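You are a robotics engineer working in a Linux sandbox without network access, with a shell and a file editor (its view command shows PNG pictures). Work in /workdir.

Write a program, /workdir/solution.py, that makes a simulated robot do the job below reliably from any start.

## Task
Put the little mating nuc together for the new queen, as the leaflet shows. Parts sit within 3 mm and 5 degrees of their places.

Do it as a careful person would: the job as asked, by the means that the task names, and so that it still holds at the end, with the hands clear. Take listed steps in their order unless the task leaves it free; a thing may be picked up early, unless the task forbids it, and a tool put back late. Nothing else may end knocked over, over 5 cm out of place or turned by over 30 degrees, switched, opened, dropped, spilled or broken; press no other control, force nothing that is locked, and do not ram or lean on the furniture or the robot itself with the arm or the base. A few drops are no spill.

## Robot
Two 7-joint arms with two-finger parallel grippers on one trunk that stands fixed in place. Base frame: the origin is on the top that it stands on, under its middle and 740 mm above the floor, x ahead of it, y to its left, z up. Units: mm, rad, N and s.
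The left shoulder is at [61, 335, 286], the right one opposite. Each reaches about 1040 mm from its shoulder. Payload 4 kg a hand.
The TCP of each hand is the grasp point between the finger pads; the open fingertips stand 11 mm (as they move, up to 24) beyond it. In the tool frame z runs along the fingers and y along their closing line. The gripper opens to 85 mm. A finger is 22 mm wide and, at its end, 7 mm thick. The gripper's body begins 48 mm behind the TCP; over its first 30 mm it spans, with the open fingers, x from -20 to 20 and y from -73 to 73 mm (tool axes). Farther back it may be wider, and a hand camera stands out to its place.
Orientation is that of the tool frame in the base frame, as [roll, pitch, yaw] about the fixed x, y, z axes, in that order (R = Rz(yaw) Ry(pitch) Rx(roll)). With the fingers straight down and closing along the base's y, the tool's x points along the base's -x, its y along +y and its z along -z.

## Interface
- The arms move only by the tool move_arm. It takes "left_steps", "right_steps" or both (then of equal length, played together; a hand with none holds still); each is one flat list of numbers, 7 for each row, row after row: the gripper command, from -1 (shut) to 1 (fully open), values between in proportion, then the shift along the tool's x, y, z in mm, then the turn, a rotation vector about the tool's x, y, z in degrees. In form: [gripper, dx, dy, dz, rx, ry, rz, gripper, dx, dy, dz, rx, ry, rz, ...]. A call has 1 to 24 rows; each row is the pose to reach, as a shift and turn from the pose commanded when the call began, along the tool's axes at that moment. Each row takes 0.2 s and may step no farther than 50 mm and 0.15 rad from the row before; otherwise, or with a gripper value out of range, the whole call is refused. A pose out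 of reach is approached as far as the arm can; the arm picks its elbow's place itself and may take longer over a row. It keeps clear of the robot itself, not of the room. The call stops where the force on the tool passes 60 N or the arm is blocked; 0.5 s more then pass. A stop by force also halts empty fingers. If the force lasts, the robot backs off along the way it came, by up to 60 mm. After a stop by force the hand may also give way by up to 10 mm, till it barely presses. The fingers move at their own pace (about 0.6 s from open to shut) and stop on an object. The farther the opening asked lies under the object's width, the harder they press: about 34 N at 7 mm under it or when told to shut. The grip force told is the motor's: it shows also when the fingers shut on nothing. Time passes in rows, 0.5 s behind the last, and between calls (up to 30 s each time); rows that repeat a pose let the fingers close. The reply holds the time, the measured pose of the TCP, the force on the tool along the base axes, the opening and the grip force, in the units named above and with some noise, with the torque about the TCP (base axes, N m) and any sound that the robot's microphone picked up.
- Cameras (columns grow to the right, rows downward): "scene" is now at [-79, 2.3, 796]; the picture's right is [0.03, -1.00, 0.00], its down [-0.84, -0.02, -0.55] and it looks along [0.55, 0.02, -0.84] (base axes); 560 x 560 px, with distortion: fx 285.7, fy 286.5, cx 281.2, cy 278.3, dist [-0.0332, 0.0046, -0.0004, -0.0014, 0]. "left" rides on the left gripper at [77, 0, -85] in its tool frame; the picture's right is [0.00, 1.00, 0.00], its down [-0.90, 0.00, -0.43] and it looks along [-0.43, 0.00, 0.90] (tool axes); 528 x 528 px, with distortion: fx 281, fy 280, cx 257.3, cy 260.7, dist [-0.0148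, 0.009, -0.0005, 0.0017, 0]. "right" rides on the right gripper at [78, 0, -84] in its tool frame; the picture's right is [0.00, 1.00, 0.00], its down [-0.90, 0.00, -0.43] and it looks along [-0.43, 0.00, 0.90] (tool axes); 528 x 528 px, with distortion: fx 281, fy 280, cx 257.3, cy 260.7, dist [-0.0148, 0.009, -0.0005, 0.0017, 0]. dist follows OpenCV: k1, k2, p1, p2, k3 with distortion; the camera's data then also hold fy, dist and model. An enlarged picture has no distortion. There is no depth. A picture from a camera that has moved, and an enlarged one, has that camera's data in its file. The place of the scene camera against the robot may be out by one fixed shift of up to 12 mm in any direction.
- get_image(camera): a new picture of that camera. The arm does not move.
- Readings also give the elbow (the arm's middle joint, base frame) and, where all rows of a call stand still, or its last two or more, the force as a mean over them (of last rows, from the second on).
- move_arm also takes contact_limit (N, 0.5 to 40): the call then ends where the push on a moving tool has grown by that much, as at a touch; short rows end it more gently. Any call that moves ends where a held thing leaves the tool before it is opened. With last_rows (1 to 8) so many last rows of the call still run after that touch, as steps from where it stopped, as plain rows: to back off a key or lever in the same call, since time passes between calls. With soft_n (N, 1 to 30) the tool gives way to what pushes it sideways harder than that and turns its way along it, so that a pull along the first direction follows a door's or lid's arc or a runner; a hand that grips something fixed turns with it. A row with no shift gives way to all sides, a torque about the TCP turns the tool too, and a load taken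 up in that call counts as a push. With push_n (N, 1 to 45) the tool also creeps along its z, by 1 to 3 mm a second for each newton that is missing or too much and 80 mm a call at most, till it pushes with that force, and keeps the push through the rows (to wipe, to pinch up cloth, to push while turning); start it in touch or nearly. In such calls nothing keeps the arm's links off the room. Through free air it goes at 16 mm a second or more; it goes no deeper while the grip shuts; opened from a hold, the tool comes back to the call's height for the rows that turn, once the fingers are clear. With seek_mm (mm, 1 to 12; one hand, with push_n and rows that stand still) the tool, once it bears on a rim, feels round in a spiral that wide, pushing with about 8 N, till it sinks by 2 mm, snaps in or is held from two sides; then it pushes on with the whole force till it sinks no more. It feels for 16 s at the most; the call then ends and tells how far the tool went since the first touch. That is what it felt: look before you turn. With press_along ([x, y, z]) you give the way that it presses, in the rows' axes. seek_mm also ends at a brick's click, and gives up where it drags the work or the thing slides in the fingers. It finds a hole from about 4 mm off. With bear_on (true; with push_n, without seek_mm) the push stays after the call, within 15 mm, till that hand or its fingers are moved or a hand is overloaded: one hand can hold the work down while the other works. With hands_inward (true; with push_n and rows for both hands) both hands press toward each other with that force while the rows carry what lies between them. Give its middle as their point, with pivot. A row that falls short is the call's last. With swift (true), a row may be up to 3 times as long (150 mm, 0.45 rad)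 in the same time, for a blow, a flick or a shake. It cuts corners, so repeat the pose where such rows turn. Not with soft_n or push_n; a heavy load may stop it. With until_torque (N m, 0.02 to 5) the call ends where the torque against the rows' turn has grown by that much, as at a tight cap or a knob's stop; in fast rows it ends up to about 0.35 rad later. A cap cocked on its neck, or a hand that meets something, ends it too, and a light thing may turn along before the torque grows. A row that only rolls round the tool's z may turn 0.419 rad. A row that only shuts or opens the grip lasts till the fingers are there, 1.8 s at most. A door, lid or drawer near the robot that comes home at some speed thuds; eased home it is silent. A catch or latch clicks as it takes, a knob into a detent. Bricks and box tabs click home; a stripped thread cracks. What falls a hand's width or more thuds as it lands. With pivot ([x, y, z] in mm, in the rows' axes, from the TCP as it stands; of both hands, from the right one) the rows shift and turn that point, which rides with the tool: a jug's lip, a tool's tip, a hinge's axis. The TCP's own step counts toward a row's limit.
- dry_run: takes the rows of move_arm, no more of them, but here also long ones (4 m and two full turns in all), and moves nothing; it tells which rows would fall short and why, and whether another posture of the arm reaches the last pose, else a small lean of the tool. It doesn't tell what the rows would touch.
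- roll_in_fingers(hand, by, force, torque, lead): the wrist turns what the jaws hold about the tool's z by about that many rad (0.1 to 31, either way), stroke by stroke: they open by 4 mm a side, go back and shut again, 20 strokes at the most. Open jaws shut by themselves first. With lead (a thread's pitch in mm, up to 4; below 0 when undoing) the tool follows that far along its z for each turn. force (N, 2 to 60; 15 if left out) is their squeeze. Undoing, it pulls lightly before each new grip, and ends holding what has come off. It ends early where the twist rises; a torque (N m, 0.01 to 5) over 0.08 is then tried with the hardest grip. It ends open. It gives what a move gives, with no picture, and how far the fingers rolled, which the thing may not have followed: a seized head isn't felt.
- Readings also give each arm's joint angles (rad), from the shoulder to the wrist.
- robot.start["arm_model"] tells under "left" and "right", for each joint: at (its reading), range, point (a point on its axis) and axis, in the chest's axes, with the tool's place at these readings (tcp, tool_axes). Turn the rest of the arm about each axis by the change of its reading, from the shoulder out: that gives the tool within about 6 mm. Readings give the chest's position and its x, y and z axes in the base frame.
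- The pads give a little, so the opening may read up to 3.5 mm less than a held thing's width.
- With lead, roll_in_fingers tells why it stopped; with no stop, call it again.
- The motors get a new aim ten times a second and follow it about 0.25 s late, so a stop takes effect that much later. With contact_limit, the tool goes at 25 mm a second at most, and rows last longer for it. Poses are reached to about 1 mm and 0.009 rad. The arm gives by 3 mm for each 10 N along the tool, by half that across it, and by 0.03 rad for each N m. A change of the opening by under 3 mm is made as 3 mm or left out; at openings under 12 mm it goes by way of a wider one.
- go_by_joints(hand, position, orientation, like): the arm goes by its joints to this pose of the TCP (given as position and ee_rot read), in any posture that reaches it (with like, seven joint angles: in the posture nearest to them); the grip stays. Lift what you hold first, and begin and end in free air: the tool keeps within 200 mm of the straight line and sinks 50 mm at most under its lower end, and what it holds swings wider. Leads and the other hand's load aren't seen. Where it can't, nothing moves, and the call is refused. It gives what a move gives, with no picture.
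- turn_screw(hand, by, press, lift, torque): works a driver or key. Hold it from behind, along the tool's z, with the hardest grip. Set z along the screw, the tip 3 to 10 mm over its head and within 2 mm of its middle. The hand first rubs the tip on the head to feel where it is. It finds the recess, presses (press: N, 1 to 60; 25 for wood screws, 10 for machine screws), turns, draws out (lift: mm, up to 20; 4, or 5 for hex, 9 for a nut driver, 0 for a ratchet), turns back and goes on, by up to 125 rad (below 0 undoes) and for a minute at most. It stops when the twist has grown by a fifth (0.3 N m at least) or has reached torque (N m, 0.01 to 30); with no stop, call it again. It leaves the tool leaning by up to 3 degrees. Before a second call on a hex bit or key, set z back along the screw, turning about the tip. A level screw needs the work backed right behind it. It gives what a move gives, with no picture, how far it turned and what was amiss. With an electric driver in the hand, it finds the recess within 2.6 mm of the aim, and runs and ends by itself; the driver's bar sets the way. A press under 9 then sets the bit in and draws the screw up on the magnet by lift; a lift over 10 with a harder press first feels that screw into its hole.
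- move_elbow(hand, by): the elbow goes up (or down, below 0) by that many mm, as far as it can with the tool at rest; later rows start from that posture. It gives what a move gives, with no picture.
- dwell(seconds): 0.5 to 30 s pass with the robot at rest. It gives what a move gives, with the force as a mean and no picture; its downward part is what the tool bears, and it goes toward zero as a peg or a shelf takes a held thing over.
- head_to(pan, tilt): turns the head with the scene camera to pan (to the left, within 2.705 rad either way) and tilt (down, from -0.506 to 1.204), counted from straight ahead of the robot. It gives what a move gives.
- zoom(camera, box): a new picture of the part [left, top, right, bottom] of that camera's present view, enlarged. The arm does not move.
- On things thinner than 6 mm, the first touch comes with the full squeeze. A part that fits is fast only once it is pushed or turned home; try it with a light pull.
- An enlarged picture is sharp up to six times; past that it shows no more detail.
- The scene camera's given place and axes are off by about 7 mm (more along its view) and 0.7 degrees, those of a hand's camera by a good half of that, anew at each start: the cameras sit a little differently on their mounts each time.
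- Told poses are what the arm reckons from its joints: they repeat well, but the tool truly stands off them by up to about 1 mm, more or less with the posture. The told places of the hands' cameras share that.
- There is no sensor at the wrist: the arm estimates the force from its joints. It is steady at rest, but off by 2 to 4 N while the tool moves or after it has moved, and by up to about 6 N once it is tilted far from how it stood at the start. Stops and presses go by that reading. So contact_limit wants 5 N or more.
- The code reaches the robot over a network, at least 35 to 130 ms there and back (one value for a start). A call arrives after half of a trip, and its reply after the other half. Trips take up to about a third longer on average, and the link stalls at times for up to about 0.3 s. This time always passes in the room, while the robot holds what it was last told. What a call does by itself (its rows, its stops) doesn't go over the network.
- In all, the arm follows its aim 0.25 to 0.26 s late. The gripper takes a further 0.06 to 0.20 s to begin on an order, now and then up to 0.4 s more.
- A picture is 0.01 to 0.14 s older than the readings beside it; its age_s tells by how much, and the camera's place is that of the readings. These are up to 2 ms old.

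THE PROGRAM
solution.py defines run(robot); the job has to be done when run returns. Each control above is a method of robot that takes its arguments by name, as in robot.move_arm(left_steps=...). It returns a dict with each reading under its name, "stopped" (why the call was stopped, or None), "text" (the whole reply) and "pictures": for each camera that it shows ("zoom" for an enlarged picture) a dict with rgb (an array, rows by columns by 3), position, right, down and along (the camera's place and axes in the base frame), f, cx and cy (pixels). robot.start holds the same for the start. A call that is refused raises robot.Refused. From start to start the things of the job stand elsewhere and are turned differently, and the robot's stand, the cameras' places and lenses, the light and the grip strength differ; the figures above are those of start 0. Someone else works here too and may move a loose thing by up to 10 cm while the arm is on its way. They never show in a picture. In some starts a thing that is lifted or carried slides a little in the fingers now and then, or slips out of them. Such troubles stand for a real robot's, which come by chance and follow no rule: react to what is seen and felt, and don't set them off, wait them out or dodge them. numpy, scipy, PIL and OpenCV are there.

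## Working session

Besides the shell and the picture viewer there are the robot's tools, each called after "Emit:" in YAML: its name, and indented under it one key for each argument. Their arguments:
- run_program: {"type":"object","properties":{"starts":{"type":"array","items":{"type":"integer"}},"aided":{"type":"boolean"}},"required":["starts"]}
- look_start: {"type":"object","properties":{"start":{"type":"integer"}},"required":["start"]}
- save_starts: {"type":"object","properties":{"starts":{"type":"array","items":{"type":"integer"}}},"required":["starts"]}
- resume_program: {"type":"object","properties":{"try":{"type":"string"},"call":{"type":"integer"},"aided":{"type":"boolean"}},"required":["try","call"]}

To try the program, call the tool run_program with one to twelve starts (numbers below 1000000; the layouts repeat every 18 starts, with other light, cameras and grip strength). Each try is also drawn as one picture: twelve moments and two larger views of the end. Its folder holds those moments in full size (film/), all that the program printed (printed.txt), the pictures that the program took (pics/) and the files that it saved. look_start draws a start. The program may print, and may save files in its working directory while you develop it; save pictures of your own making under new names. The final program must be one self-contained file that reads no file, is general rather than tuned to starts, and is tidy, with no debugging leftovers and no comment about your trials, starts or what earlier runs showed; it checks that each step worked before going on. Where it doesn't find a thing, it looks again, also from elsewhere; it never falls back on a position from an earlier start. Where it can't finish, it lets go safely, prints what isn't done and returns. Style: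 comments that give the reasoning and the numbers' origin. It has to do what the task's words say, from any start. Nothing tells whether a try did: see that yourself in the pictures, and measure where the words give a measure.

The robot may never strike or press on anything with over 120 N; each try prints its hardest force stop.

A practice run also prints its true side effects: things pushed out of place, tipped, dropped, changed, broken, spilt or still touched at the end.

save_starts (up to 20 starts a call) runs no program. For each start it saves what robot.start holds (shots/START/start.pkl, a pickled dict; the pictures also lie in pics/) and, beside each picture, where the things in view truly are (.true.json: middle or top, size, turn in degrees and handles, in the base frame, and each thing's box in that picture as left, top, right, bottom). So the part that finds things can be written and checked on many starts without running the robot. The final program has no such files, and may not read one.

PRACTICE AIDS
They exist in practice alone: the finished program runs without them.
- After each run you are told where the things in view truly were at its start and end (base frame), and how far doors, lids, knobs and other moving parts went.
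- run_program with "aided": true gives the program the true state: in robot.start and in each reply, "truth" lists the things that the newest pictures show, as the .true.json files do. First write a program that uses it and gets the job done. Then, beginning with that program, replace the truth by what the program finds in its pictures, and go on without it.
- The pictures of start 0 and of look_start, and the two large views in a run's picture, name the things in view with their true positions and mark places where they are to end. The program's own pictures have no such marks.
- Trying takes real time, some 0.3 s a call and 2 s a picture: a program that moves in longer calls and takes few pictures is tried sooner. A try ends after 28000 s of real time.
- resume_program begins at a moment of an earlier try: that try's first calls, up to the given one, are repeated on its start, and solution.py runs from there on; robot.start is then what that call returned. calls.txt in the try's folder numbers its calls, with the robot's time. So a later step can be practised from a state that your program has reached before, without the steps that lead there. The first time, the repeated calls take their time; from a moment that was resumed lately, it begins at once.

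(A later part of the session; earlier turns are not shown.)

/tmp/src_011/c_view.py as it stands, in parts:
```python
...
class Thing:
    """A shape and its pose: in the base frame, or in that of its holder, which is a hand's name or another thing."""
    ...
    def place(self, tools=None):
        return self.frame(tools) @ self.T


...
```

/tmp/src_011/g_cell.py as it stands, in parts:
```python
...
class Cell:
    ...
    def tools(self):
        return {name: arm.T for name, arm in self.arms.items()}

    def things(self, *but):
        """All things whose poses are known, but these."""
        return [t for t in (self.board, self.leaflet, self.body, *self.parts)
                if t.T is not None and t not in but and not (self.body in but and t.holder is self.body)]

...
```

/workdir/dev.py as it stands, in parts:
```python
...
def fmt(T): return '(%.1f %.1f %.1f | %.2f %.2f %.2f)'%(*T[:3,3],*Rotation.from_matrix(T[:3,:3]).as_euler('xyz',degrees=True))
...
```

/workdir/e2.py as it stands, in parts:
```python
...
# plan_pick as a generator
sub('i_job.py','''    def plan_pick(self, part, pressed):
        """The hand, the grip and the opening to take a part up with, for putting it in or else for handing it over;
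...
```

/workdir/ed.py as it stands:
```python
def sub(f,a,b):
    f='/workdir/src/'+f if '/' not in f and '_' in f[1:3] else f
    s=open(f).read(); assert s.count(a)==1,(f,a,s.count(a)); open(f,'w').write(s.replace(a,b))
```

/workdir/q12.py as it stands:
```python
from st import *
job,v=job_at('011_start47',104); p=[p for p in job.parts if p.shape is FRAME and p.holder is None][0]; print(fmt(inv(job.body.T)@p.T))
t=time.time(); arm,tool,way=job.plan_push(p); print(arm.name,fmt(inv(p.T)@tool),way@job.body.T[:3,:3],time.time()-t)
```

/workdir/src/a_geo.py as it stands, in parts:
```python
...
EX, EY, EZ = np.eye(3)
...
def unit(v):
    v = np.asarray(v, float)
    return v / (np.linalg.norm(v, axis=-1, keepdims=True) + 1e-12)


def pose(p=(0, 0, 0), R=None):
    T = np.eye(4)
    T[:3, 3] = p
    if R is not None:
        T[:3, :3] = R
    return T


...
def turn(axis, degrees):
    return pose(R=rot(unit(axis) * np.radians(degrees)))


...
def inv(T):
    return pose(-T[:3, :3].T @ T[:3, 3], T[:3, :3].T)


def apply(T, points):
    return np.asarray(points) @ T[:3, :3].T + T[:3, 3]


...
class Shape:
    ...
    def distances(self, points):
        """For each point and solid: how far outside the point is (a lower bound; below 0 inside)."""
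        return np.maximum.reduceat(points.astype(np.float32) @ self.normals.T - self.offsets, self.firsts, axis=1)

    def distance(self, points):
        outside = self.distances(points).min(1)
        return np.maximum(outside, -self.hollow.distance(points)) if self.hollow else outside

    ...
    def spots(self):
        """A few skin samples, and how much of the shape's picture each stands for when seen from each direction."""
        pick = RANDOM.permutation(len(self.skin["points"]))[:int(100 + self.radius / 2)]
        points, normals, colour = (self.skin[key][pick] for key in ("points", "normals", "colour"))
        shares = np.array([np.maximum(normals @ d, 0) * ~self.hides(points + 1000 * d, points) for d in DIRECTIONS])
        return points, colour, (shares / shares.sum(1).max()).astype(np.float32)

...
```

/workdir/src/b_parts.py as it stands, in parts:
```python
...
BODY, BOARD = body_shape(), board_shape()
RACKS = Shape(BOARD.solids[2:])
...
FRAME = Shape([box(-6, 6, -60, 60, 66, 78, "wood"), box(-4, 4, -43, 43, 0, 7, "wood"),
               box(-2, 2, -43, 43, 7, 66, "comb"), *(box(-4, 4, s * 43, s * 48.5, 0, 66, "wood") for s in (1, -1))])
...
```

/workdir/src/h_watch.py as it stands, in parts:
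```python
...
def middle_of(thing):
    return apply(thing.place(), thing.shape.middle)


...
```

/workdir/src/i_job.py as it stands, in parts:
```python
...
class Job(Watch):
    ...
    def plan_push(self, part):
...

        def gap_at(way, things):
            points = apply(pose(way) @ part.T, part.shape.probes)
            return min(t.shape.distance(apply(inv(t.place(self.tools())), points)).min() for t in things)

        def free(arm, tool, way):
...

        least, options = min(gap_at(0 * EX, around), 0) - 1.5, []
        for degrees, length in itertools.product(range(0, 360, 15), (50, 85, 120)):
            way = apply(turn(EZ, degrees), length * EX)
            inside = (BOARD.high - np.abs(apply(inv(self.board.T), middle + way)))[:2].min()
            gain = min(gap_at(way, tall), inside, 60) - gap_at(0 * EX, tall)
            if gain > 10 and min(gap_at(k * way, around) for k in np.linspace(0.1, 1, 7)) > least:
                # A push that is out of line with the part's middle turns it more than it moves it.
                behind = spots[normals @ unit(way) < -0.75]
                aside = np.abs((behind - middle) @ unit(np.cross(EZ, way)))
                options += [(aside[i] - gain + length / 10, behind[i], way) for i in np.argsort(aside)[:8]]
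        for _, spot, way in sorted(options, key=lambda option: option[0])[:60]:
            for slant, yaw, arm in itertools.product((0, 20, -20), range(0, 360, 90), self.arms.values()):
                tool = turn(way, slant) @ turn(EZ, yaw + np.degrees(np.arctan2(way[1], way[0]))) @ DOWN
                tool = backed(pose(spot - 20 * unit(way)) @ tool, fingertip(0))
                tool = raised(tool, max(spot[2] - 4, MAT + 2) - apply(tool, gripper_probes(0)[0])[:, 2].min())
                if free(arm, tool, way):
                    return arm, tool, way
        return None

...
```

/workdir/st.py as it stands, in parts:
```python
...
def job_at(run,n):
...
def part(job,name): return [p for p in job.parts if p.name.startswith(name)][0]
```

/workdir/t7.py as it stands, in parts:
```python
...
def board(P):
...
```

```bash
cd /workdir && cat src/b_parts.py src/f_grips.py src/e_arm.py
```

```text
# ---------------------------------------------------------------- the parts
# Sizes in mm, measured in close pictures. Each part's origin is the middle of its underside as it stands in the nuc.

# A colour is: log(red / green) and log(blue / green), both against the board's grey mat, the spread of each, and the
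# range of the mean log level from deep shade to full light.
COLOURS = {
    "mat": (0.00, 0.00, 0.045, 0.04, 3.9, 4.95), "rack": (0.33, -0.10, 0.16, 0.09, 2.8, 4.5),
    "blue": (-0.08, 0.06, 0.05, 0.045, 4.2, 5.6), "white": (0.09, -0.02, 0.05, 0.06, 4.6, 5.7),
    "paper": (0.12, -0.07, 0.05, 0.07, 4.4, 5.6), "steel": (0.05, -0.02, 0.09, 0.09, 3.9, 5.5),
    "wood": (0.31, -0.33, 0.08, 0.09, 3.7, 5.4), "handle": (0.38, -0.35, 0.06, 0.08, 4.3, 5.3),
    "cork": (0.32, -0.34, 0.06, 0.07, 4.1, 5.3), "fondant": (0.18, -0.23, 0.05, 0.07, 4.0, 5.2),
    "comb": (0.34, -0.88, 0.11, 0.22, 3.6, 5.1), "yellow": (0.25, -1.15, 0.09, 0.32, 3.8, 5.4),
    "red": (1.03, -0.06, 0.22, 0.11, 3.5, 5.2), "green": (-0.50, -0.35, 0.18, 0.10, 3.4, 5.1),
    "orange": (0.64, -0.80, 0.11, 0.36, 3.4, 5.2), "black": (0.04, 0.03, 0.10, 0.08, 2.0, 4.35),
    "pad": (0.05, -0.02, 0.15, 0.15, 2.0, 5.0), "clear": (0.01, 0.02, 0.11, 0.11, 4.5, 5.6),
}
COLOUR_NUMBER = {name: i for i, name in enumerate(COLOURS)}
COLOUR_TABLE = np.array(list(COLOURS.values()), np.float32)

MAT = 9.0  # the top of the board's mat
NOTCHES = (-72, -36, 0)  # along the body, for the frames
GROOVE = 26.1  # for the excluder
CHANNEL = 48  # to either side, on the outer wall, for the slides
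FEED_HOLE, CELL_HOLE = 63, -18  # along the crown board


def prism(ring, axis, a, b, colour=None):
    """A polygon, given in the two other axes, drawn out along an axis from a to b."""
    return Solid(np.insert(np.array(ring, float), axis, a, 1), np.insert(np.array(ring, float), axis, b, 1), colour)


def body_shape():
    solids = [box(-94, 94, -54, 54, 0, 12, "wood")]
    for s in (1, -1):
        solids += [box(-108, 108, s * 61, s * 68, 0, 107, "blue"), box(s * 101, s * 108, -61, 61, 0, 107, "blue"),
                   box(-101, 101, s * 54, s * 61, 0, 85, "blue"), box(s * 94, s * 101, -54, 54, 0, 85, "blue"),
                   box(s * 94, s * 101, -61, 61, 85, 99, "wood"),
                   box(s * CHANNEL - 25, s * CHANNEL + 25, -75.6, -68, 4, 8, "steel")]
        for a, b in zip([-94] + [x + 6.75 for x in NOTCHES], [x - 6.75 for x in NOTCHES] + [94]):
            tooth = [(a, 85), (b, 85), (b, 96), (b - 2 * (b < 94), 99), (a + 2 * (a > -94), 99), (a, 96)]
            solids.append(prism(tooth, 1, s * 54, s * 61, "steel"))
        for k in (1, -1):
            solids += [box(GROOVE + k * 2.25, GROOVE + k * 6.1, s * 48, s * 54, 12, 84.5, "wood"),
                       box(s * CHANNEL + k * 25, s * CHANNEL + k * 29, -75.6, -68, 4, 49, "steel"),
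                       box(s * CHANNEL + k * 19, s * CHANNEL + k * 25, -75.6, -72.6, 8, 49, "steel")]
    return Shape(solids, 4)


def board_shape():
    """The board that the parts are laid out on, with its racks."""
    solids = [box(-430, 430, -160, 160, 0, 8.5, "wood"), box(-423, 423, -153, 153, 8.5, MAT, "mat"),
              cone(16.2, 16.2, MAT, 31, "rack", 50, -120), cone(21.2, 21.2, MAT, 31, "rack", 118, -120)]
    for s in (1, -1):
        solids += [box(x + s * 5.2, x + s * 12.2, -122, -28, MAT, 25, "rack") for x in (-175, -233, -291)]
        solids += [box(x - 23, x + 23, -115 + s * 2.2, -115 + s * 10, MAT, 28, "rack") for x in (-95, -20)]
        solids += [box(-349 + s * 2, -349 + s * 9, -115, -35, MAT, 25, "rack"),
                   box(275 + s * 66.8, 275 + s * 73.2, -143, -33, MAT, 19, "rack")]
    return Shape(solids, 8, hollows=[cone(9, 9, MAT, 45, x=50, y=-120), cone(13.5, 13.5, MAT, 45, x=118, y=-120)])


def slide_shape(colour):
    return Shape([box(-24, 24, -1.5, 1.5, 0, 74, colour), box(-7, 7, -22.3, -1.5, 60, 74, colour)], 2)


BODY, BOARD = body_shape(), board_shape()
RACKS = Shape(BOARD.solids[2:])
LEAFLET = Shape([prism([(-96, 1), (-94, 0), (41, 264), (39, 265)], 0, -210, 210, "paper"),
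                 box(-210, 210, -96, 96, 0, 2, "paper")], 10)
MAST = Shape([cone(55, 55, 0, 850, x=-15, sides=12)], 30)  # it carries the scene camera
FRAME = Shape([box(-6, 6, -60, 60, 66, 78, "wood"), box(-4, 4, -43, 43, 0, 7, "wood"),
               box(-2, 2, -43, 43, 7, 66, "comb"), *(box(-4, 4, s * 43, s * 48.5, 0, 66, "wood") for s in (1, -1))])
EXCLUDER = Shape([box(-1.5, 1.5, -53, 53, 0, 85, "yellow"), box(-6, 6, -30, 30, 75, 85, "yellow")])
FEEDER = Shape([box(-25, 25, -49, 49, 3, 46, "fondant"), box(-25, 25, -6, 6, 62, 74, "white"),
                box(-25, 25, -49, 49, 0, 3, "white"),
                *(box(s * 25, s * 28, -52, 52, 0, 74, "white") for s in (1, -1)),
                *(box(-25, 25, s * 49, s * 52, 0, 74, "white") for s in (1, -1))])
RED, GREEN = slide_shape("red"), slide_shape("green")
CROWN = Shape([box(-100, 100, -60, 60, 0, 3, "clear"), cone(7.5, 7.5, 3, 17, "black", 20)], 4,
              holes=[(CELL_HOLE, 0, 3, 8), (FEED_HOLE, 0, 3, 13)], clear=True)
KNOB = Shape(CROWN.solids[1:], 1.5)
PLUG = Shape([cone(5, 7.5, 0, 6, "orange"), cone(7.5, 7.5, 6, 19.5, "orange"),
              cone(11.8, 11.8, 19.5, 32.7, "orange")], 2)
CORK = Shape([cone(11, 12, 0, 9, "cork"), cone(16.8, 16.8, 9, 21.8, "cork")], 2)
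ROOF = Shape([box(-115, 115, -75, 75, 0, 32.5, "white"), box(-40, 40, -8, 8, 32.5, 52.5, "handle")], 5,
             hollows=[box(-110, 110, -70, 70, -20, 22)])


# ---------------------------------------------------------------- the gripper

def fingertip(opening):
    """How far the fingertips stand beyond the TCP: 11 mm when open, and they swing on links of 57.5 mm."""
    return 11 + np.sqrt(57.5 ** 2 - (37 - (85 - opening) / 2) ** 2) - 44


PADS = Shape([prism([(-11, -27), (11, -27), (11, 8.5), (9.5, 10), (-9.5, 10), (-11, 8.5)], 1, s * 42.5, s * 49, "pad")
              for s in (1, -1)], 1.5)  # of the open gripper, in its tool frame


@lru_cache(None)
def gripper_shape(opening, whole=True):
    """The gripper in its tool frame, as the other hand's camera shows it; not whole: what its own camera sees."""
    w, tip = opening / 2, fingertip(opening)
    solids = []
    for s in (1, -1):
        for half, ring in ((11, [(0, 0), (6.5, 0), (6.5, -39), (0, -39)]),
                           (8, [(6.5, -7), (12.5, -7), (27, -39), (6.5, -39)]),
                           (14.5, [(0, -39), (27, -39), (33, -52), (33, -60), (0, -60)])):
            solids.append(prism([(s * (w + y), tip + z) for y, z in ring], 0, -half, half))
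    swing = 0.68 - 0.8 * opening / 85  # of the 32 mm cranks that drive the fingers
    links = [(w + 33, tip - 60), (38 + 32 * np.cos(swing), -85 + 32 * np.sin(swing)), (45, -103)]
    solids.append(prism(links + [(-y, z) for y, z in links[::-1]], 0, -20, 20))
    if whole:
        solids += [cone(41, 41, -185, -90, sides=12), box(-54, -28, -17, 17, -122, -75),
                   box(38, 96, -21, 21, -122, -77), box(0, 74, -46, 46, -182, -143)]
    return Shape(solids)


@lru_cache(None)
def gripper_probes(opening):
    """Points over the gripper, and the room that each wants: none at the fingers, more where the model is coarse."""
    points, room = [], []
    for i, solid in enumerate(gripper_shape(opening).solids):
        gap, wanted = (4, 0) if i in (0, 3) else (7, 0) if i < 6 else (10, 1) if i == 6 else (22, 8)
        some = [a + (b - a) * np.linspace(0, 1, int(np.linalg.norm(b - a) / gap) + 2)[:-1, None]
                for a, b, *_ in solid.edges()]
        some = np.vstack(some + [solid.corners, solid.skin(1.5 * gap)[0]])
        points.append(some)
        room.append(np.full(len(some), wanted))
    return np.vstack(points), np.concatenate(room)


# ---------------------------------------------------------------- ways to hold the parts, and their places in the nuc

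class Grip:
    """The tool's pose in a part's frame, the width between the pads, and how much the grip is disliked."""

    def __init__(self, T, width, cost):
        self.T, self.width, self.cost = T, width, cost

    def bent(self, aside, deeper, lean, skew):
        """This grip shifted between the pads (mm) and turned about the fingertips (degrees)."""
        tips = shift(z=fingertip(self.width) - 4)
        T = self.T @ tips @ shift(aside, 0, deeper) @ turn(EY, lean) @ turn(EX, skew) @ inv(tips)
        return Grip(T, self.width, self.cost + 1)


def bearing(shape, grip):
    """The area (mm^2) on which the weaker pad would bear; 0 if something wider than the grip is in its way."""
    x, z = (a.ravel() for a in np.meshgrid(np.arange(-10, 11, 2), fingertip(grip.width) - np.arange(0.5, 14)))
    pads = [apply(grip.T, np.c_[x, np.full(len(x), s * (grip.width / 2 + 5)), z]) for s in (1, -1)]
    gaps = [shape.entries(*ends).min(1) * (grip.width + 10) - 5 for ends in (pads, pads[::-1])]
    return min(2 * np.sum(gap < 0.8) * (gap.min() > -1) for gap in gaps)


def grips(anchors, closing, width, approaches, beyond, leans=(0,), cost=0.0, skews=(0,)):
    """Grips with the fingertips so far beyond an anchor, leaning about the closing line, the camera on either side.
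    A skew leans the hand toward one finger, to keep it off a wall; friction holds the part askew between the pads."""
    found = []
    for anchor, approach, lean, skew, side in itertools.product(anchors, approaches, leans, skews, (1, -1)):
        y, z = side * unit(closing), apply(turn(closing, lean), approach)
        depth = beyond + width / 2 * abs(np.sin(np.radians(skew))) - fingertip(width)
        T = pose(anchor, np.c_[np.cross(y, z), y, z]) @ turn(EX, skew) @ shift(z=depth)
        found.append(Grip(T, width, cost + abs(lean) / 25 + abs(skew) / 5))
    return found


def round_grips(anchor, width, approach, beyond, leans, cost=0.0):
    return [grip for a in np.radians(range(0, 180, 30))
            for grip in grips([anchor], (np.cos(a), np.sin(a), 0), width, [approach], beyond, leans, cost)]


SLIGHT, WIDE = (0, 12, -12, 25, -25), (0, 20, -20, 40, -40)
ANY = (0, 22, -22, 45, -45, 67, -67, 90, -90)

# The bars are held by their top 8 mm only: deeper, the fingers' links would meet the nuc's ledge or the next part.
# The costly grips serve to take up a part that lies on its side, for the other hand to take it over.
FRAME_GRIPS = (grips([(0, 0, 74)], EX, 12, [-EZ], 4, SLIGHT)
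               + grips([(0, y, 74) for y in (-30, 30)], EX, 12, [-EZ], 4, WIDE, 3)
               + grips([(0, y, 39) for y in (-28, 0, 28)], EZ, 78, [EX, -EX], 2.5, SLIGHT, 4)
               + grips([(0, y, 72) for y in (-61, 61)], EZ, 12, [EX, -EX], 3, (0,), 6)
               + grips([(0, 45, 30)], EX, 8, [-EY], 4, WIDE, 4) + grips([(0, -45, 30)], EX, 8, [EY], 4, WIDE, 4)
               + grips([(0, 0, 4)], EX, 8, [EZ], 4, WIDE, 4))
EXCLUDER_GRIPS = (grips([(0, 0, 81)], EX, 12, [-EZ], 4, SLIGHT)
                  + grips([(0, y, 81) for y in (-20, 20)], EX, 12, [-EZ], 4, WIDE, 3)
                  + grips([(2.3, y, 80) for y in (-20, 20)], EZ, 10, [-EX], 0, (0,), 6)
                  + grips([(-2.3, y, 80) for y in (-20, 20)], EZ, 10, [EX], 0, (0,), 6)
                  + grips([(0, 48, 35)], EX, 3, [-EY], 8, WIDE, 4) + grips([(0, -48, 35)], EX, 3, [EY], 8, WIDE, 4)
                  + grips([(0, 0, 5)], EX, 3, [EZ], 8, WIDE, 4))
FEEDER_GRIPS = (grips([(0, 0, 68)], EY, 12, [-EZ], 9, SLIGHT)
                + grips([(0, y, 66) for y in (-28, 28)], EX, 56, [-EZ], 6, WIDE, 4))
SLIDE_GRIPS = (grips([(0, -15.5, 67)], EX, 14, [apply(turn(EX, 10), -EZ)], 5, (0, -10, 15, 35, 55, 80))
               + grips([(0, 0, z) for z in (18, 30, 36, 42, 54)], EX, 48, [EY, -EY], 4, WIDE, 2, (0, 8, -8))
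               + grips([(0, 0, 6)], EX, 48, [EZ], 8, WIDE, 2)
               + grips([(0, 0, z) for z in (12, 30)], EX, 48, [EY], 0, (0,), 8)
               + grips([(x, 0, 37) for x in (-12, 12)], EZ, 74, [EY, -EY], 3, SLIGHT, 4)
               + grips([(18, 0, 25)], EY, 3, [-EX], 8, WIDE, 2) + grips([(-18, 0, 25)], EY, 3, [EX], 8, WIDE, 2)
               + grips([(0, 0, 6)], EY, 3, [EZ], 8, WIDE, 2))
for slide_grip in SLIDE_GRIPS[:12]:  # from the knob's side, the camera sees the slide's foot and the channel
    slide_grip.cost += 3 * (slide_grip.T[0, 1] > 0)
CROWN_GRIPS = round_grips((20, 0, 11), 15, -EZ, 5, SLIGHT[:3])
for crown_grip in CROWN_GRIPS:  # from over the near end, the camera sees three of the clear board's edges
    crown_grip.cost += 1.5 * (1 - crown_grip.T[0, 0])
PLUG_GRIPS = (round_grips((0, 0, 27), 24, -EZ, 5, (0,)) + round_grips((0, 0, 28.5), 24, -EZ, 4, (22, -22))
              + round_grips((0, 0, 31), 24, -EZ, 3.5, (42, -42), 6) + round_grips((0, 0, 6), 15, EZ, 3, ANY, 3)
              + grips([(0, 0, 16.5)], EZ, 33, [EY, -EY], 4, WIDE, 4))
CORK_GRIPS = (round_grips((0, 0, 16), 34, -EZ, 4, ANY) + round_grips((0, 0, 4), 24, EZ, 3, SLIGHT[:3], 3)
              + grips([(0, 0, 11)], EZ, 22, [EY, -EY], 4, WIDE, 4))
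ROOF_GRIPS = grips([(0, 0, 44)], EY, 16, [-EZ], 7, SLIGHT)


class Part(Thing):
    """A part and what is to become of it.

    seat: its origin in the body's frame when it is in. turns: the headings in which it fits there. stops: offsets from
    the seat at which it is looked at on its way in; the second is 7 mm above where it first has to fit. nudges: the
    directions in which that fit is tight. homes: its poses in the board's racks. key: the height in the part at which
    it has to fit. push: the force (N) with which it may be pushed home; tapered ends need more to centre themselves.
    """

    def __init__(self, name, shape, grips_=(), seat=None, turns=(), stops=(), nudges=(), homes=(), key=0, push=8):
        super().__init__(shape)
        self.name, self.grips, self.nudges, self.homes = name, grips_, nudges, homes
        self.key, self.push = key * EZ, push
        self.seats = [pose(seat) @ turn(EZ, degrees) for degrees in turns]
        self.stops = [np.array(stop if np.ndim(stop) else (0, 0, stop), float) for stop in stops]
        self.round = len(turns) > 2
        self.grip = None  # by which it is held
        self.anchor = None  # its pose in the fingers when it was last seen to have moved there
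        self.views = []  # close pictures of it where it lies now
        self.sure = False  # is its pose known well enough to reach for it?
        self.last = None  # where it was lost from sight
        self.source = None  # where it was taken from


def list_steps():
    """The leaflet's steps in their order; within a step the order is free."""
    both, any_way = (0, 180), range(0, 360, 30)
    slides = [Part(name, shape, SLIDE_GRIPS, (x, -70.3, 8), (0,), [(0, -3, 115), 48, 32], [EY, EX],
                   [shift(rack, -115, MAT) @ turn(EZ, a) for a in both])
              for name, shape, x, rack in (("vent slide", GREEN, CHANNEL, -20), ("entrance slide", RED, -CHANNEL, -95))]
    return [
        [Part("queen excluder", EXCLUDER, EXCLUDER_GRIPS, (GROOVE, 0, 12), both, [118, 94, 79, 62], [EX, EY],
              [shift(-349, -75, MAT)])],
        [Part("feeder", FEEDER, FEEDER_GRIPS, (63.1, 0, 12), both, [118, 94, 74], [EY, EX])],
        [Part("comb frame", FRAME, FRAME_GRIPS, (x, 0, 19), both, [110, 29, 17], [EY], [shift(rack, -75, MAT)], key=66)
         for x, rack in zip(NOTCHES, (-175, -233, -291))],
        slides,
        [Part("crown board", CROWN, CROWN_GRIPS, (0, 0, 99), (0,), [55, 15], [EY, EX],
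              [shift(275, -88, 19) @ turn(EZ, a) for a in both])],
        [Part("cork", CORK, CORK_GRIPS, (FEED_HOLE, 0, 93), any_way, [45, 16], [EX, EY], [shift(118, -120, 22)],
              push=14),
         Part("cell plug", PLUG, PLUG_GRIPS, (CELL_HOLE, 0, 82.5), any_way, [55, 26], [EX, EY], [shift(50, -120, 11)],
              push=14)],
        [Part("roof", ROOF, ROOF_GRIPS, (0, 0, 97), both, [55, 18], [EY, EX])],
    ]


# ---------------------------------------------------------------- the arms

DOWN = pose(R=np.diag([-1.0, 1.0, -1.0]))  # fingers straight down


class Trouble(Exception):
    """A step did not work out as planned."""


class Hemmed(Trouble):
    """The fingers can't get at a part where it lies."""


def rows_between(A, B, long_way=False, mm=45, degrees=8):
    """Poses from A to B in steps that one row may make. The fingers swing the short way and roll either way."""
    across = np.cross(A[:3, 2], B[:3, 2])
    swing = unit(across) * np.arctan2(np.linalg.norm(across), A[:3, 2] @ B[:3, 2])
    roll = np.radians(heading(inv(pose(R=rot(swing)) @ A) @ B))
    if long_way:
        roll -= np.copysign(2 * np.pi, roll)
    count = int(max(apart(A, B) / mm, np.degrees(np.hypot(roll, np.linalg.norm(swing))) / degrees)) + 1
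    return [pose(A[:3, 3] + k * (B[:3, 3] - A[:3, 3]), rot(k * swing) @ A[:3, :3] @ rot(k * roll * EZ))
            for k in np.arange(1, count + 1) / count]


def raised(T, by):
    return shift(z=by) @ T


class Arm:
    """One arm: its joints' geometry, its camera, its last readings and the opening that it was last asked for."""

    def __init__(self, name, start):
        self.name, self.side = name, 1 if name == "left" else -1
        model, chest = start["arm_model"][name], pose(start["chest position"], np.transpose(start["chest axes"]))
        self.zero, self.range = np.array(model["at"]), np.array(model["range"])
        self.points, self.axes = apply(chest, model["point"]), unit(model["axis"] @ chest[:3, :3].T)
        self.tool = chest @ pose(model["tcp"], Rotation.from_matrix(np.transpose(model["tool_axes"])).as_matrix())
        self.read(start)
        self.asked, self.camera = 85, Camera(name)
        self.eye = inv(self.T) @ View(start["pictures"][name], self.camera).told
        # Home is out to the arm's side, above the leaflet's height, with all joints near the middle of their ranges.
        q = np.array([-0.2 * self.side, 0.3, 0, 1.4, 0, 1.4, 0])
        T = shift(440, 420 * self.side, 350) @ turn(EZ, heading(self.chain(q)[0] @ DOWN)) @ DOWN
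        self.home = self.parked = T, self.follow(q, rows_between(self.chain(q)[0], T))[-1]

    def read(self, reply):
        position, turned, force, joints, self.opening = (
            reply[f"{self.name}_{key}"] for key in ("position", "ee_rot", "force", "joint angles", "opening"))
        self.T = pose(position, Rotation.from_euler("xyz", turned).as_matrix())
        self.force, self.q = np.array(force), np.array(joints)

    def chain(self, q):
        """The tool's pose at these joint angles, and a point and the axis of each joint."""
        R, p, points, axes = np.eye(3), np.zeros(3), [], []
        for point, axis, by in zip(self.points, self.axes, q - self.zero):
            points.append(R @ point + p)
            axes.append(R @ axis)
            R = R @ rot(axis * by)
            p = points[-1] - R @ point
        return pose(p, R) @ self.tool, np.array(points), np.array(axes)

    def balls(self, q):
        """The links as a string of balls (x, y, z, radius), from the foot to the gripper."""
        points = self.chain(q)[1]
        stations = [points[0] * (1, 1, 0), points[1], points[3], points[5], points[6]]
        centres = np.vstack([np.linspace(a, b, n) for a, b, n in zip(stations, stations[1:], (5, 8, 6, 4))])
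        return np.c_[centres, np.full(len(centres), 58)]

    def might_reach(self, T):
        """A quick test. By the arm model, the wrist lies 310 mm behind the TCP and 245 to 730 mm off the shoulder."""
        return 290 < np.linalg.norm(apply(T, (0, 0, -310)) - self.points[1]) < 715

    def pulled_in(self, T):
        """The pose, drawn level toward the shoulder as far as it needs to be within reach."""
        *level, up = apply(T, (0, 0, -310)) - self.points[1]
        excess = np.linalg.norm(level) - np.sqrt(max(700 ** 2 - up ** 2, 0))
        return shift(*(-unit(level) * max(excess, 0))) @ T

    def follow(self, q, rows):
        """The joints at each row, as the arm takes the least joint motion; None if one would come near its limit."""
        course = []
        low, high = np.minimum(self.range[:, 0] + 0.15, q), np.maximum(self.range[:, 1] - 0.15, q)
        low[3] = min(0.35, q[3])  # a stretched elbow makes the other joints race
        for row in rows:
            for _ in range(2):
                T, points, axes = self.chain(q)
                J = np.vstack([np.cross(axes, T[:3, 3] - points).T / 300, axes.T])
                miss = np.append((row[:3, 3] - T[:3, 3]) / 300, cv2.Rodrigues(row[:3, :3] @ T[:3, :3].T)[0])
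                step = J.T @ np.linalg.solve(J @ J.T + 1e-4 * np.eye(6), miss)
                q = q + step
                if np.abs(step).max() > 0.5:
                    return None
            if np.any(q < low - 0.02) or np.any(q > high + 0.02):
                return None
            course.append(q)
        return course
```

```bash
cd /workdir && cat src/h_watch.py; cat st.py
```

```text
# ---------------------------------------------------------------- finding the things and keeping track of them

SEEN = 0.16  # agreement from which a close picture shows the thing; a wrong pose scores under 0.1
FIXED = [1e-3] * 3 + [1e-5] * 3  # deviations of a prior that lets nothing move


def middle_of(thing):
    return apply(thing.place(), thing.shape.middle)


def displacement(shape, A, B):
    """How far any corner of a shape is apart between two poses."""
    return np.linalg.norm(apply(A, shape.hull) - apply(B, shape.hull), axis=1).max()


def lookalikes(shape, T):
    """The pose, and those that look much like it: half turns about the middle of the shape's main solid, or about the
    crown board's knob. The stubby round parts have nearly the same outline however they lie."""
    centres = [shape.middle if shape in (FRAME, CORK, PLUG) else shape.solids[0].corners.mean(0)]
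    centres += [shape.solids[1].corners.mean(0)] * (shape is CROWN)
    turns = [turn(axis, 180) for axis in ((EZ,) if shape in (BODY, CROWN, ROOF) else (EX, EY, EZ))]
    if shape in (CORK, PLUG):
        turns = [pose(R=Rotation.align_vectors([axis], [EZ])[0].as_matrix()) for axis in even_directions(30)]
    return [T] + [T @ pose(centre) @ R @ pose(-centre) for centre in centres for R in turns]


def pinched(part, T):
    """A part's pose in the tool frame once the jaws have shut on it at T. Flat pads square and centre what they hold,
    but leave a round knob turned as it was."""
    off = T @ part.grip.T
    spin = rotvec(off) * (EY + EZ if part.shape is CROWN else EY)
    pinch = shift(z=fingertip(part.grip.width) - 5)
    return pinch @ pose((inv(pinch) @ off @ pinch)[:3, 3] * (1, 0, 1), rot(spin)) @ inv(pinch) @ inv(part.grip.T)


class Watch(Cell):
    def survey(self):
        """Find everything, and on the way learn how the cameras sit on their mounts."""
        for arm in self.arms.values():  # nothing is known yet: up first, then aside
            self.play(arm, rows_between(arm.T, arm.pulled_in(raised(arm.T, max(0, 350 - arm.T[2, 3])))))
        for arm in sorted(self.arms.values(), key=lambda a: -a.side * a.T[1, 3]):
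            self.park(arm)
        board, body = self.board, self.body
        wide = self.look(None)
        balance(wide)
        best_of(board, search_board(wide), [wide], [], (20, 10, 6), 4, standing)
        scene = self.look(None, board.T[:3, 3], 520)
        balance(scene, [board])
        # The leaflet is white like several parts, so it has to be known first. It stands about square to the board.
        poses = search(LEAFLET, [scene], [board], 0, board.T[:3, 3], wanted=2)
        x, y, _ = apply(inv(board.T), poses[0][:3, 3])
        poses += [board.T @ shift(x + dx, y + dy, -board.T[2, 3]) for dx in range(-80, 81, 40) for dy in (-30, 0, 30)]
        leaflets = [T for _, T in best_of(self.leaflet, poses, [scene], [board], (30, 15, 8), 4, standing)[:3]]
        body.T = search(BODY, [scene], self.things(), MAT, board.T[:3, 3], 430)[0]

        # Each hand looks at its end of the board, then at the body from two sides, which tells its camera's offset.
        views = []
        ends = sorted(apply(board.T, [(-270, -10, 30), (270, -10, 30)]), key=lambda end: -end[1])
        for arm, end in zip(self.arms.values(), ends):
            self.park(self.other(arm))
            self.go_and_see(arm, end[None], slants=(10, 25), distances=(340, 300), room=30)
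            views.append(self.look(arm))
            balance(views[-1], self.things())
            for count, distance in enumerate((320, 250)):
                earlier = views[len(views) - count:]
                self.go_and_see(arm, middle_of(body)[None], earlier, (30, 20), (distance, 320), [body], room=30)
                views.append(self.look(arm))
        # A camera's own finger pads are the one thing whose place it knows exactly.
        pads, cameras = [Thing(PADS, np.eye(4), name) for name in self.arms], [a.camera for a in self.arms.values()]
        priors = {pad: (pad.T, FIXED) for pad in pads}
        fit(views, pads, (), (16, 10, 6, 3, 1.5), priors, cameras)
        best_of(board, [board.T, board.T @ turn(EZ, 180)], views, [body], (25, 12, 6, 3), 2, standing)
        poses = search(BODY, views, self.things(body), MAT, body.T[:3, 3], wanted=2)
        best_of(body, poses + lookalikes(BODY, poses[0])[1:], views, self.things(), (12, 6, 3), 2, standing)
        for reaches in ((6, 4, 2.5), (4, 2.5, 1.5, 1.5)):
            # The board's rim and racks are rows of like edges, in which a fit may settle one edge off.
            shifted = [board.T @ shift(*way) for way in itertools.product((0, -16, 16, -32, 32), (0, -10, 10))]
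            best_of(board, shifted, views, [body, self.leaflet], (10, 5, 3), 1.5, standing)
            priors[board] = standing(raised(board.T, -board.T[2, 3]), 0.3)
            priors[body] = standing(raised(body.T, MAT - body.T[2, 3]), 0.3)
            fit(views, [board, body, *pads], [self.leaflet], reaches, priors, cameras)
        fit([scene], [board, body], [self.leaflet], (25, 15, 8, 4, 3), {t: (t.T, FIXED) for t in (board, body)},
            [self.scene])
        if agreement(views, board, self.things(), 2) < SEEN / 4:  # its border hardly stands out from the table
            raise Trouble("the board with the parts was not made out")
        body.sure = agreement(views, body, self.things(), 1.5) > SEEN
        views.append(scene)
        best_of(self.leaflet, leaflets, views, [board, body], (15, 8, 5), 4, standing)

        # Parts that stand in their racks come first, and large parts before small: what is known misleads no search.
        for part in self.parts:
            if part.homes and self.spot(part, views, in_rack=True)[0][0] < SEEN:
                part.T = None
        for part in sorted((p for p in self.parts if p.T is None), key=lambda p: -p.shape.radius):
            if self.spot(part, views)[0][0] < SEEN / 2:
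                part.T = None
        for part in self.parts:
            part.sure = part.T is not None and tilt(part.T) < 5

    def spot(self, part, views, near=None, in_rack=False):
        """Rough poses of a part from far pictures, as (score, pose), the best first."""
        others, poses = self.things(part), [self.board.T @ home for home in part.homes]
        if in_rack:
            return best_of(part, poses, views, others, (4, 2.5), 1.5, lambda T: (T, [2] * 3 + [0.03] * 3))
        if part is self.body:
            poses = search(BODY, views, others, MAT, near, wanted=3)
            return best_of(part, poses + lookalikes(BODY, poses[0])[1:], views, self.things(), (12, 6, 3), 1.5,
                           lambda T: standing(T, 5))
        return best_of(part, poses + search(part.shape, views, others, near=near), views, others, (8, 4, 2.5), 1.5)

    def inspect(self, part):
        """Look at a resting part from near and from several sides; tells whether it is there."""
        middle, part.views = middle_of(part), []
        arm = self.free_arm_for(middle)
        points = apply(part.T, part.shape.hull * 0.9 + part.shape.middle * 0.1)
        for slant in (30, 45, 45)[:2 + (part.shape in (RED, GREEN))]:  # a slide's knob may hide under it
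            try:
                self.go_and_see(arm, points, part.views, (slant, 20), (240, 320), [part])
            except Trouble:
                if not part.views:
                    raise
            part.views.append(self.look(arm, middle, part.shape.radius + 35))
        if part is self.body:
            poses = [part.T] + search(BODY, part.views, self.things(part), MAT, middle, wanted=2)
            score = best_of(part, [turned for T in poses for turned in lookalikes(BODY, T)], part.views, self.things(),
                            (15, 8, 4, 2, 1.2), prior=lambda T: standing(T, 5))
        else:
            others = self.things(part)
            # A search can't find a part that is sunk in its holder or its seat, so these are tried besides.
            poses = [self.board.T @ home for home in part.homes] + [self.body.T @ seat for seat in part.seats[:1]]
            poses = [part.T] + [T for T in poses if np.linalg.norm(apply(T, part.shape.middle) - middle) < 50]
            best_of(part, poses + search(part.shape, part.views, others, near=middle, wanted=3), part.views, others)
            for _ in range(2):  # the true pose may be two such turns away
                score = best_of(part, lookalikes(part.shape, part.T), part.views, others, (5, 2.5, 1.2, 1))
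        if part.round and tilt(part.T) > 8:  # of a round part's headings, take the one with a level x axis
            axis = part.T[:3, 2]
            level = unit(np.cross(EZ, axis))
            part.T = pose(part.T[:3, 3], np.c_[level, np.cross(axis, level), axis])
        # Bare wood passes more easily for a small round part, and the bare mat for the clear board.
        part.sure = score[0][0] > SEEN * (2 if part.round or part.shape.clear else 1.2)
        return part.sure

    def find(self, part, afresh=False):
        """Make sure of a resting part's pose: look where it should be, then around there, then everywhere.
        Afresh: what was taken for the part may have been something else, so begin with everywhere."""
        if afresh:
            part.last = None
        elif part.T is not None:
            if part.sure:
                return
            part.last = middle_of(part)
            if self.inspect(part):
                return
        places = list(apply(self.board.T, [(x, y, 20) for x in (-300, 0, 300) for y in (-110, 110)]))
        for near, spots in ((part.last, [part.last] * 2), (None, places)):
            if spots[0] is None:
                continue
            if part is not self.body:
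                part.T = None
            views = []
            for spot in sorted(spots, key=lambda p: p[1]):
                arm = self.free_arm_for(spot)
                try:
                    self.go_and_see(arm, np.array([(*spot[:2], 40)]), views[-1:], (20, 10, 35), (330, 380), [part], 30)
                except Trouble:
                    continue
                views.append(self.look(arm))
            if near is None:
                self.park(arm)
                views.append(self.look(None, self.board.T[:3, 3], 620))
            for score, part.T in self.spot(part, views, near)[:2] if views else ():
                if score > SEEN / 4 and self.inspect(part):
                    return
        if part is not self.body:
            part.T = None
        raise Trouble(f"the {part.name} is nowhere to be seen")

    def track(self, thing, views, but=None):
        """Bring a resting thing's pose up to date; the agreement with the last of the pictures."""
        start, others, results = thing.T, self.things(but), []
        expected, sigma = standing(start, 2) if thing is self.body else (start, [3, 3, 2, 0.02, 0.02, 0.1])
        for reaches, loose in (((2, 1.2, 1), 1), ((10, 5, 2.5, 1.5, 1), 2)):
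            thing.T = start
            fit(views, [thing], others, reaches, {thing: (expected, np.multiply(sigma, loose))})
            score = agreement(views[-1:], thing, others)
            # Most of the time nothing has moved, so a pose farther off has to agree better by that much more.
            results.append((score / (1 + min(displacement(thing.shape, start, thing.T), 20) / 30), score, thing.T))
        _, score, T = max(results, key=lambda result: result[0])
        thing.T = T if score > SEEN / 2 else start
        return score

    def track_held(self, part, views, fresh=False, side=None):
        """Bring a held part's pose up to date from its own hand's pictures; tells by how many mm it has slipped.

        One camera judges depth poorly, so the pose is kept tied to the anchor unless another agrees clearly better.
        With a picture from the side, by the other hand, the body is fitted too, and so is that camera's place, because
        the two arms' readings disagree by a millimetre or two.
        """
        others, anchor, body, cameras = self.things(), part.anchor, self.body.T, []
        pinch = shift(z=fingertip(part.grip.width) - 5)
        if side:
            cameras, views = [Camera(side.camera.name)], views + [side]
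            cameras[0].cast, side.told, side.camera = side.camera.cast, side.T, cameras[0]

        def attempt(start, reaches, slide, swing):
            part.T, self.body.T = start, body
            priors = {part: (start, [slide, 0.3, slide, 0.004, swing, swing if part.shape is CROWN else 0.004])}
            if side:
                priors[self.body], side.camera.mount = standing(body, 2), np.eye(4)
            fit(views, list(priors), others, reaches, priors, cameras)
            inward = -(inv(pinch) @ part.T @ inv(anchor) @ pinch)[2, 3]  # its weight can only draw it outward
            return agreement(views, part, others) * (inward < 3), part.T, self.body.T

        reaches = (4, 2.5, 1.5, 1) if fresh or side else (1.5, 1)
        steady = attempt(anchor, reaches, 1.5, 0.015) if fresh else attempt(anchor, reaches, 0.7, 0.005)
        loose = [attempt(anchor, (3, 1.5, 1), 3, 0.05), attempt(shift(z=4.5) @ anchor, (3, 1.5, 1), 3, 0.05),
                 attempt(anchor, (10, 5, 2.5, 1.5, 1), 6, 0.15)]
        if max(result[0] for result in (steady, *loose)) < 1.5 * SEEN:
            loose += [attempt(pinch @ shift(z=dz) @ turn(EY, a) @ inv(pinch) @ anchor, (8, 4, 2, 1), 6, 0.15)
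                      for a, dz in ((0, 6), (12, 2), (-12, 2), (25, 2), (-25, 2), (45, 2), (-45, 2))]
        if fresh and not part.round:  # it may have been moved along the pads while the hand came down
            shifted = [part.grip.bent(aside, 0, 0, 0) for aside in (-45, -30, -15, 15, 30, 45)]
            loose += [attempt(inv(g.T), (8, 4, 2, 1), 6, 0.05) for g in shifted if bearing(part.shape, g) > 20]
        best = max(loose, key=lambda result: result[0])
        slip = displacement(part.shape, anchor, best[1])
        slipped = best[0] > max(1.15 * steady[0], SEEN) and slip > 1.2
        if slipped and best[0] < 1.6 * steady[0] + 0.05:  # most edges lie alike in both poses; the others must decide
            old, new = own_edges(views, part, others, steady[1], best[1])
            slipped = new > 3 * old + 2.5
        _, part.T, self.body.T = best if slipped else steady
        if slipped or fresh:
            part.anchor = part.T
        return slip * slipped


from dev import *
class Rob:
    class Refused(Exception): pass
def load_view(d,n,job):
    p=pickle.load(open(f'{d}/v{n:03d}.pk','rb')); v=View.__new__(View)
    cam=job.scene if p['camera']=='scene' else job.arms[p['camera']].camera
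    cam.mount,cam.cast=p['mount'],p['cast']
    v.camera,v.tools,v.openings,v.balls,v.f,v.centre,v.told=cam,p['tools'],p['openings'],p['balls'],p['f'],p['centre'],p['told']
    v.rgb=cv2.imread(f'{d}/v{n:03d}.png')[:,:,::-1].copy(); v.size=np.array(v.rgb.shape[1::-1]); v.n=n; v.state=p['state']
    return v
def job_at(run,n):
    d='/workdir/runs/'+run; r=Rob(); r.start=pickle.load(open('/workdir/shots/%d/start.pkl'%(int(run.split('start')[1])%18),'rb'))
    job=Job(r); job.d=d
    for name,(m,c) in pickle.load(open(d+'/survey.pk','rb'))[1].items():
        cam=job.scene if name=='scene' else job.arms[name].camera; cam.mount,cam.cast=m,c
    v=load_view(d,n,job); f=f'{d}/s{n:03d}.pk'; state=pickle.load(open(f,'rb')) if os.path.exists(f) else v.state
    for t,(T,h) in zip((job.board,job.leaflet,job.body,*job.parts),state):
        t.T,t.holder=T,job.body if h=='body' else h
        if t is not job.board and t is not job.leaflet and t.held: t.grip=min(t.grips,key=lambda g:apart(g.T,inv(T))+angle(g.T,inv(T))); t.anchor=T
    for h,a in job.arms.items():
        a.T=v.tools[h]; a.opening=v.openings[h]; a.asked=0 if job.load(a) else a.opening
        c=a.follow(a.home[1],rows_between(a.home[0],a.T)) or a.follow(a.home[1],rows_between(a.home[0],a.T,True)); a.q=c[-1] if c else a.home[1]
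        if not c: print('no q for',h)
    return job,v
def part(job,name): return [p for p in job.parts if p.name.startswith(name)][0]
```

```bash
cd /workdir && export OMP_NUM_THREADS=1 OPENBLAS_NUM_THREADS=1 && cat > q13.py <<'EOF'
from st import *
job,v=job_at('011_start47',104); part=[p for p in job.parts if p.shape is FRAME and p.holder is None][0]; print(fmt(inv(job.body.T)@part.T))
self=job
print('body in board',fmt(inv(job.board.T)@job.body.T), 'part in board', fmt(inv(job.board.T)@part.T))
skin, middle = part.shape.skin, middle_of(part)
tall = self.things(part, self.board) + [self.mast]
around = tall + [Thing(RACKS, self.board.T)]
def gaps_at(way, things):
    points = apply(pose(way) @ part.T, part.shape.probes)
    return [t.shape.distance(apply(inv(t.place(self.tools())), points)).min() for t in things]
print([getattr(t,'name','?') for t in around])
print(np.round(gaps_at(0*EX,around),1))
for degrees in range(0,360,15):
    out=[]
    for length in (50,85,120):
        way = apply(turn(EZ, degrees), length * EX)
        inside = (BOARD.high - np.abs(apply(inv(self.board.T), middle + way)))[:2].min()
        out.append((round(min(gaps_at(way,tall))),round(inside),round(min(min(gaps_at(k*way,around)) for k in np.linspace(.1,1,7)),1)))
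    print(degrees,out)
EOF
python q13.py
```

```text
(-17.1 -165.3 5.2 | -50.63 87.19 29.59)
body in board (-26.2 49.7 9.5 | -0.00 -0.01 -98.54) part in board (-187.1 91.3 14.7 | -50.76 87.18 -69.08)
['?', 'nuc body', 'queen excluder', 'feeder', 'comb frame', 'comb frame', 'vent slide', 'entrance slide', 'crown board', 'cork', 'cell plug', 'roof', '?', '?']
[ 56.6   2.7  35.1  37.6  29.6  29.6 121.9 151.4 269.1 263.5 196.5 254.3 204.9  37.6]
0 [(-5, 116, np.float32(-5.1)), (-6, 141, np.float32(-6.0)), (-6, 154, np.float32(-6.0))]
15 [(-6, 106, np.float32(-5.6)), (-6, 124, np.float32(-6.0)), (-6, 141, np.float32(-6.0))]
30 [(-6, 94, np.float32(-5.6)), (-6, 103, np.float32(-5.9)), (-6, 112, np.float32(-6.0))]
45 [(-6, 81, np.float32(-5.6)), (-6, 81, np.float32(-5.9)), (-6, 81, np.float32(-6.0))]
60 [(-6, 68, np.float32(-5.6)), (-6, 59, np.float32(-5.9)), (-6, 50, np.float32(-5.9))]
75 [(-3, 56, np.float32(-4.5)), (-6, 39, np.float32(-5.8)), (-6, 21, np.float32(-5.9))]
90 [(-3, 46, np.float32(-3.5)), (-5, 21, np.float32(-4.8)), (-6, -4, np.float32(-5.9))]
105 [(-3, 38, np.float32(-3.3)), (-3, 8, np.float32(-3.5)), (-3, -23, np.float32(-3.5))]
120 [(3, 33, np.float32(1.2)), (-1, -1, np.float32(-1.0)), (1, -35, np.float32(-1.1))]
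135 [(14, 31, np.float32(3.4)), (-1, -4, np.float32(-1.0)), (1, -39, np.float32(-0.9))]
150 [(25, 33, np.float32(4.7)), (-1, -1, np.float32(-1.0)), (5, -35, np.float32(-0.5))]
165 [(31, 38, np.float32(5.6)), (10, 7, np.float32(7.8)), (24, -23, np.float32(9.7))]
180 [(37, 46, np.float32(6.5)), (29, 21, np.float32(9.3)), (51, -4, np.float32(12.1))]
195 [(45, 56, np.float32(7.1)), (45, 38, np.float32(10.4)), (73, 21, np.float32(13.7))]
210 [(52, 68, np.float32(7.5)), (56, 59, np.float32(10.9)), (88, 50, np.float32(14.4))]
225 [(52, 81, np.float32(7.4)), (68, 81, np.float32(10.9)), (96, 81, np.float32(14.4))]
240 [(48, 94, np.float32(7.1)), (81, 103, np.float32(10.3)), (96, 112, np.float32(6.9))]
255 [(42, 106, np.float32(6.4)), (69, 123, np.float32(3.6)), (97, 141, np.float32(-2.1))]
270 [(32, 116, np.float32(2.4)), (53, 141, np.float32(-3.0)), (74, 154, np.float32(-3.3))]
285 [(21, 124, np.float32(-1.4)), (34, 154, np.float32(-3.2)), (47, 135, np.float32(-3.4))]
300 [(8, 129, np.float32(3.3)), (12, 157, np.float32(-3.5)), (16, 123, np.float32(-3.5))]
315 [(1, 131, np.float32(-2.0)), (-2, 154, np.float32(-2.8)), (-3, 119, np.float32(-3.1))]
330 [(-3, 129, np.float32(-3.5)), (-5, 157, np.float32(-5.1)), (-6, 123, np.float32(-5.7))]
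345 [(-5, 124, np.float32(-5.1)), (-6, 155, np.float32(-5.7)), (-6, 135, np.float32(-5.7))]
```

```bash
cd /workdir && export OMP_NUM_THREADS=1 OPENBLAS_NUM_THREADS=1 && python - <<'EOF'
from ed import sub
sub('i_job.py','''        def gap_at(way, things):
            points = apply(pose(way) @ part.T, part.shape.probes)
            return min(t.shape.distance(apply(inv(t.place(self.tools())), points)).min() for t in things)
''','''        def distances(points, things):
            return np.min([t.shape.distance(apply(inv(t.place(self.tools())), points)) for t in things], 0)

        def gap_at(way, things):
            return distances(apply(pose(way) @ part.T, part.shape.probes), things).min()
''')
sub('i_job.py','''                behind = spots[normals @ unit(way) < -0.75]
''','''                behind = spots[(normals @ unit(way) < -0.7) & (distances(spots - 20 * unit(way), tall + [part]) > 12)]
''')
sub('i_job.py','''for i in np.argsort(aside)[:8]]
        for _, spot, way in sorted(options, key=lambda option: option[0])[:60]:''','''for i in np.argsort(aside)[:12:3]]
        for _, spot, way in sorted(options, key=lambda option: option[0])[:100]:''')
EOF
python build.py && python q12.py
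```

```text
2309 lines
(-17.1 -165.3 5.2 | -50.63 87.19 29.59)
left (-18.6 -82.1 79.7 | 64.72 -52.87 123.87) [-45.9  -19.82  -0.07] 1.424443006515503
```

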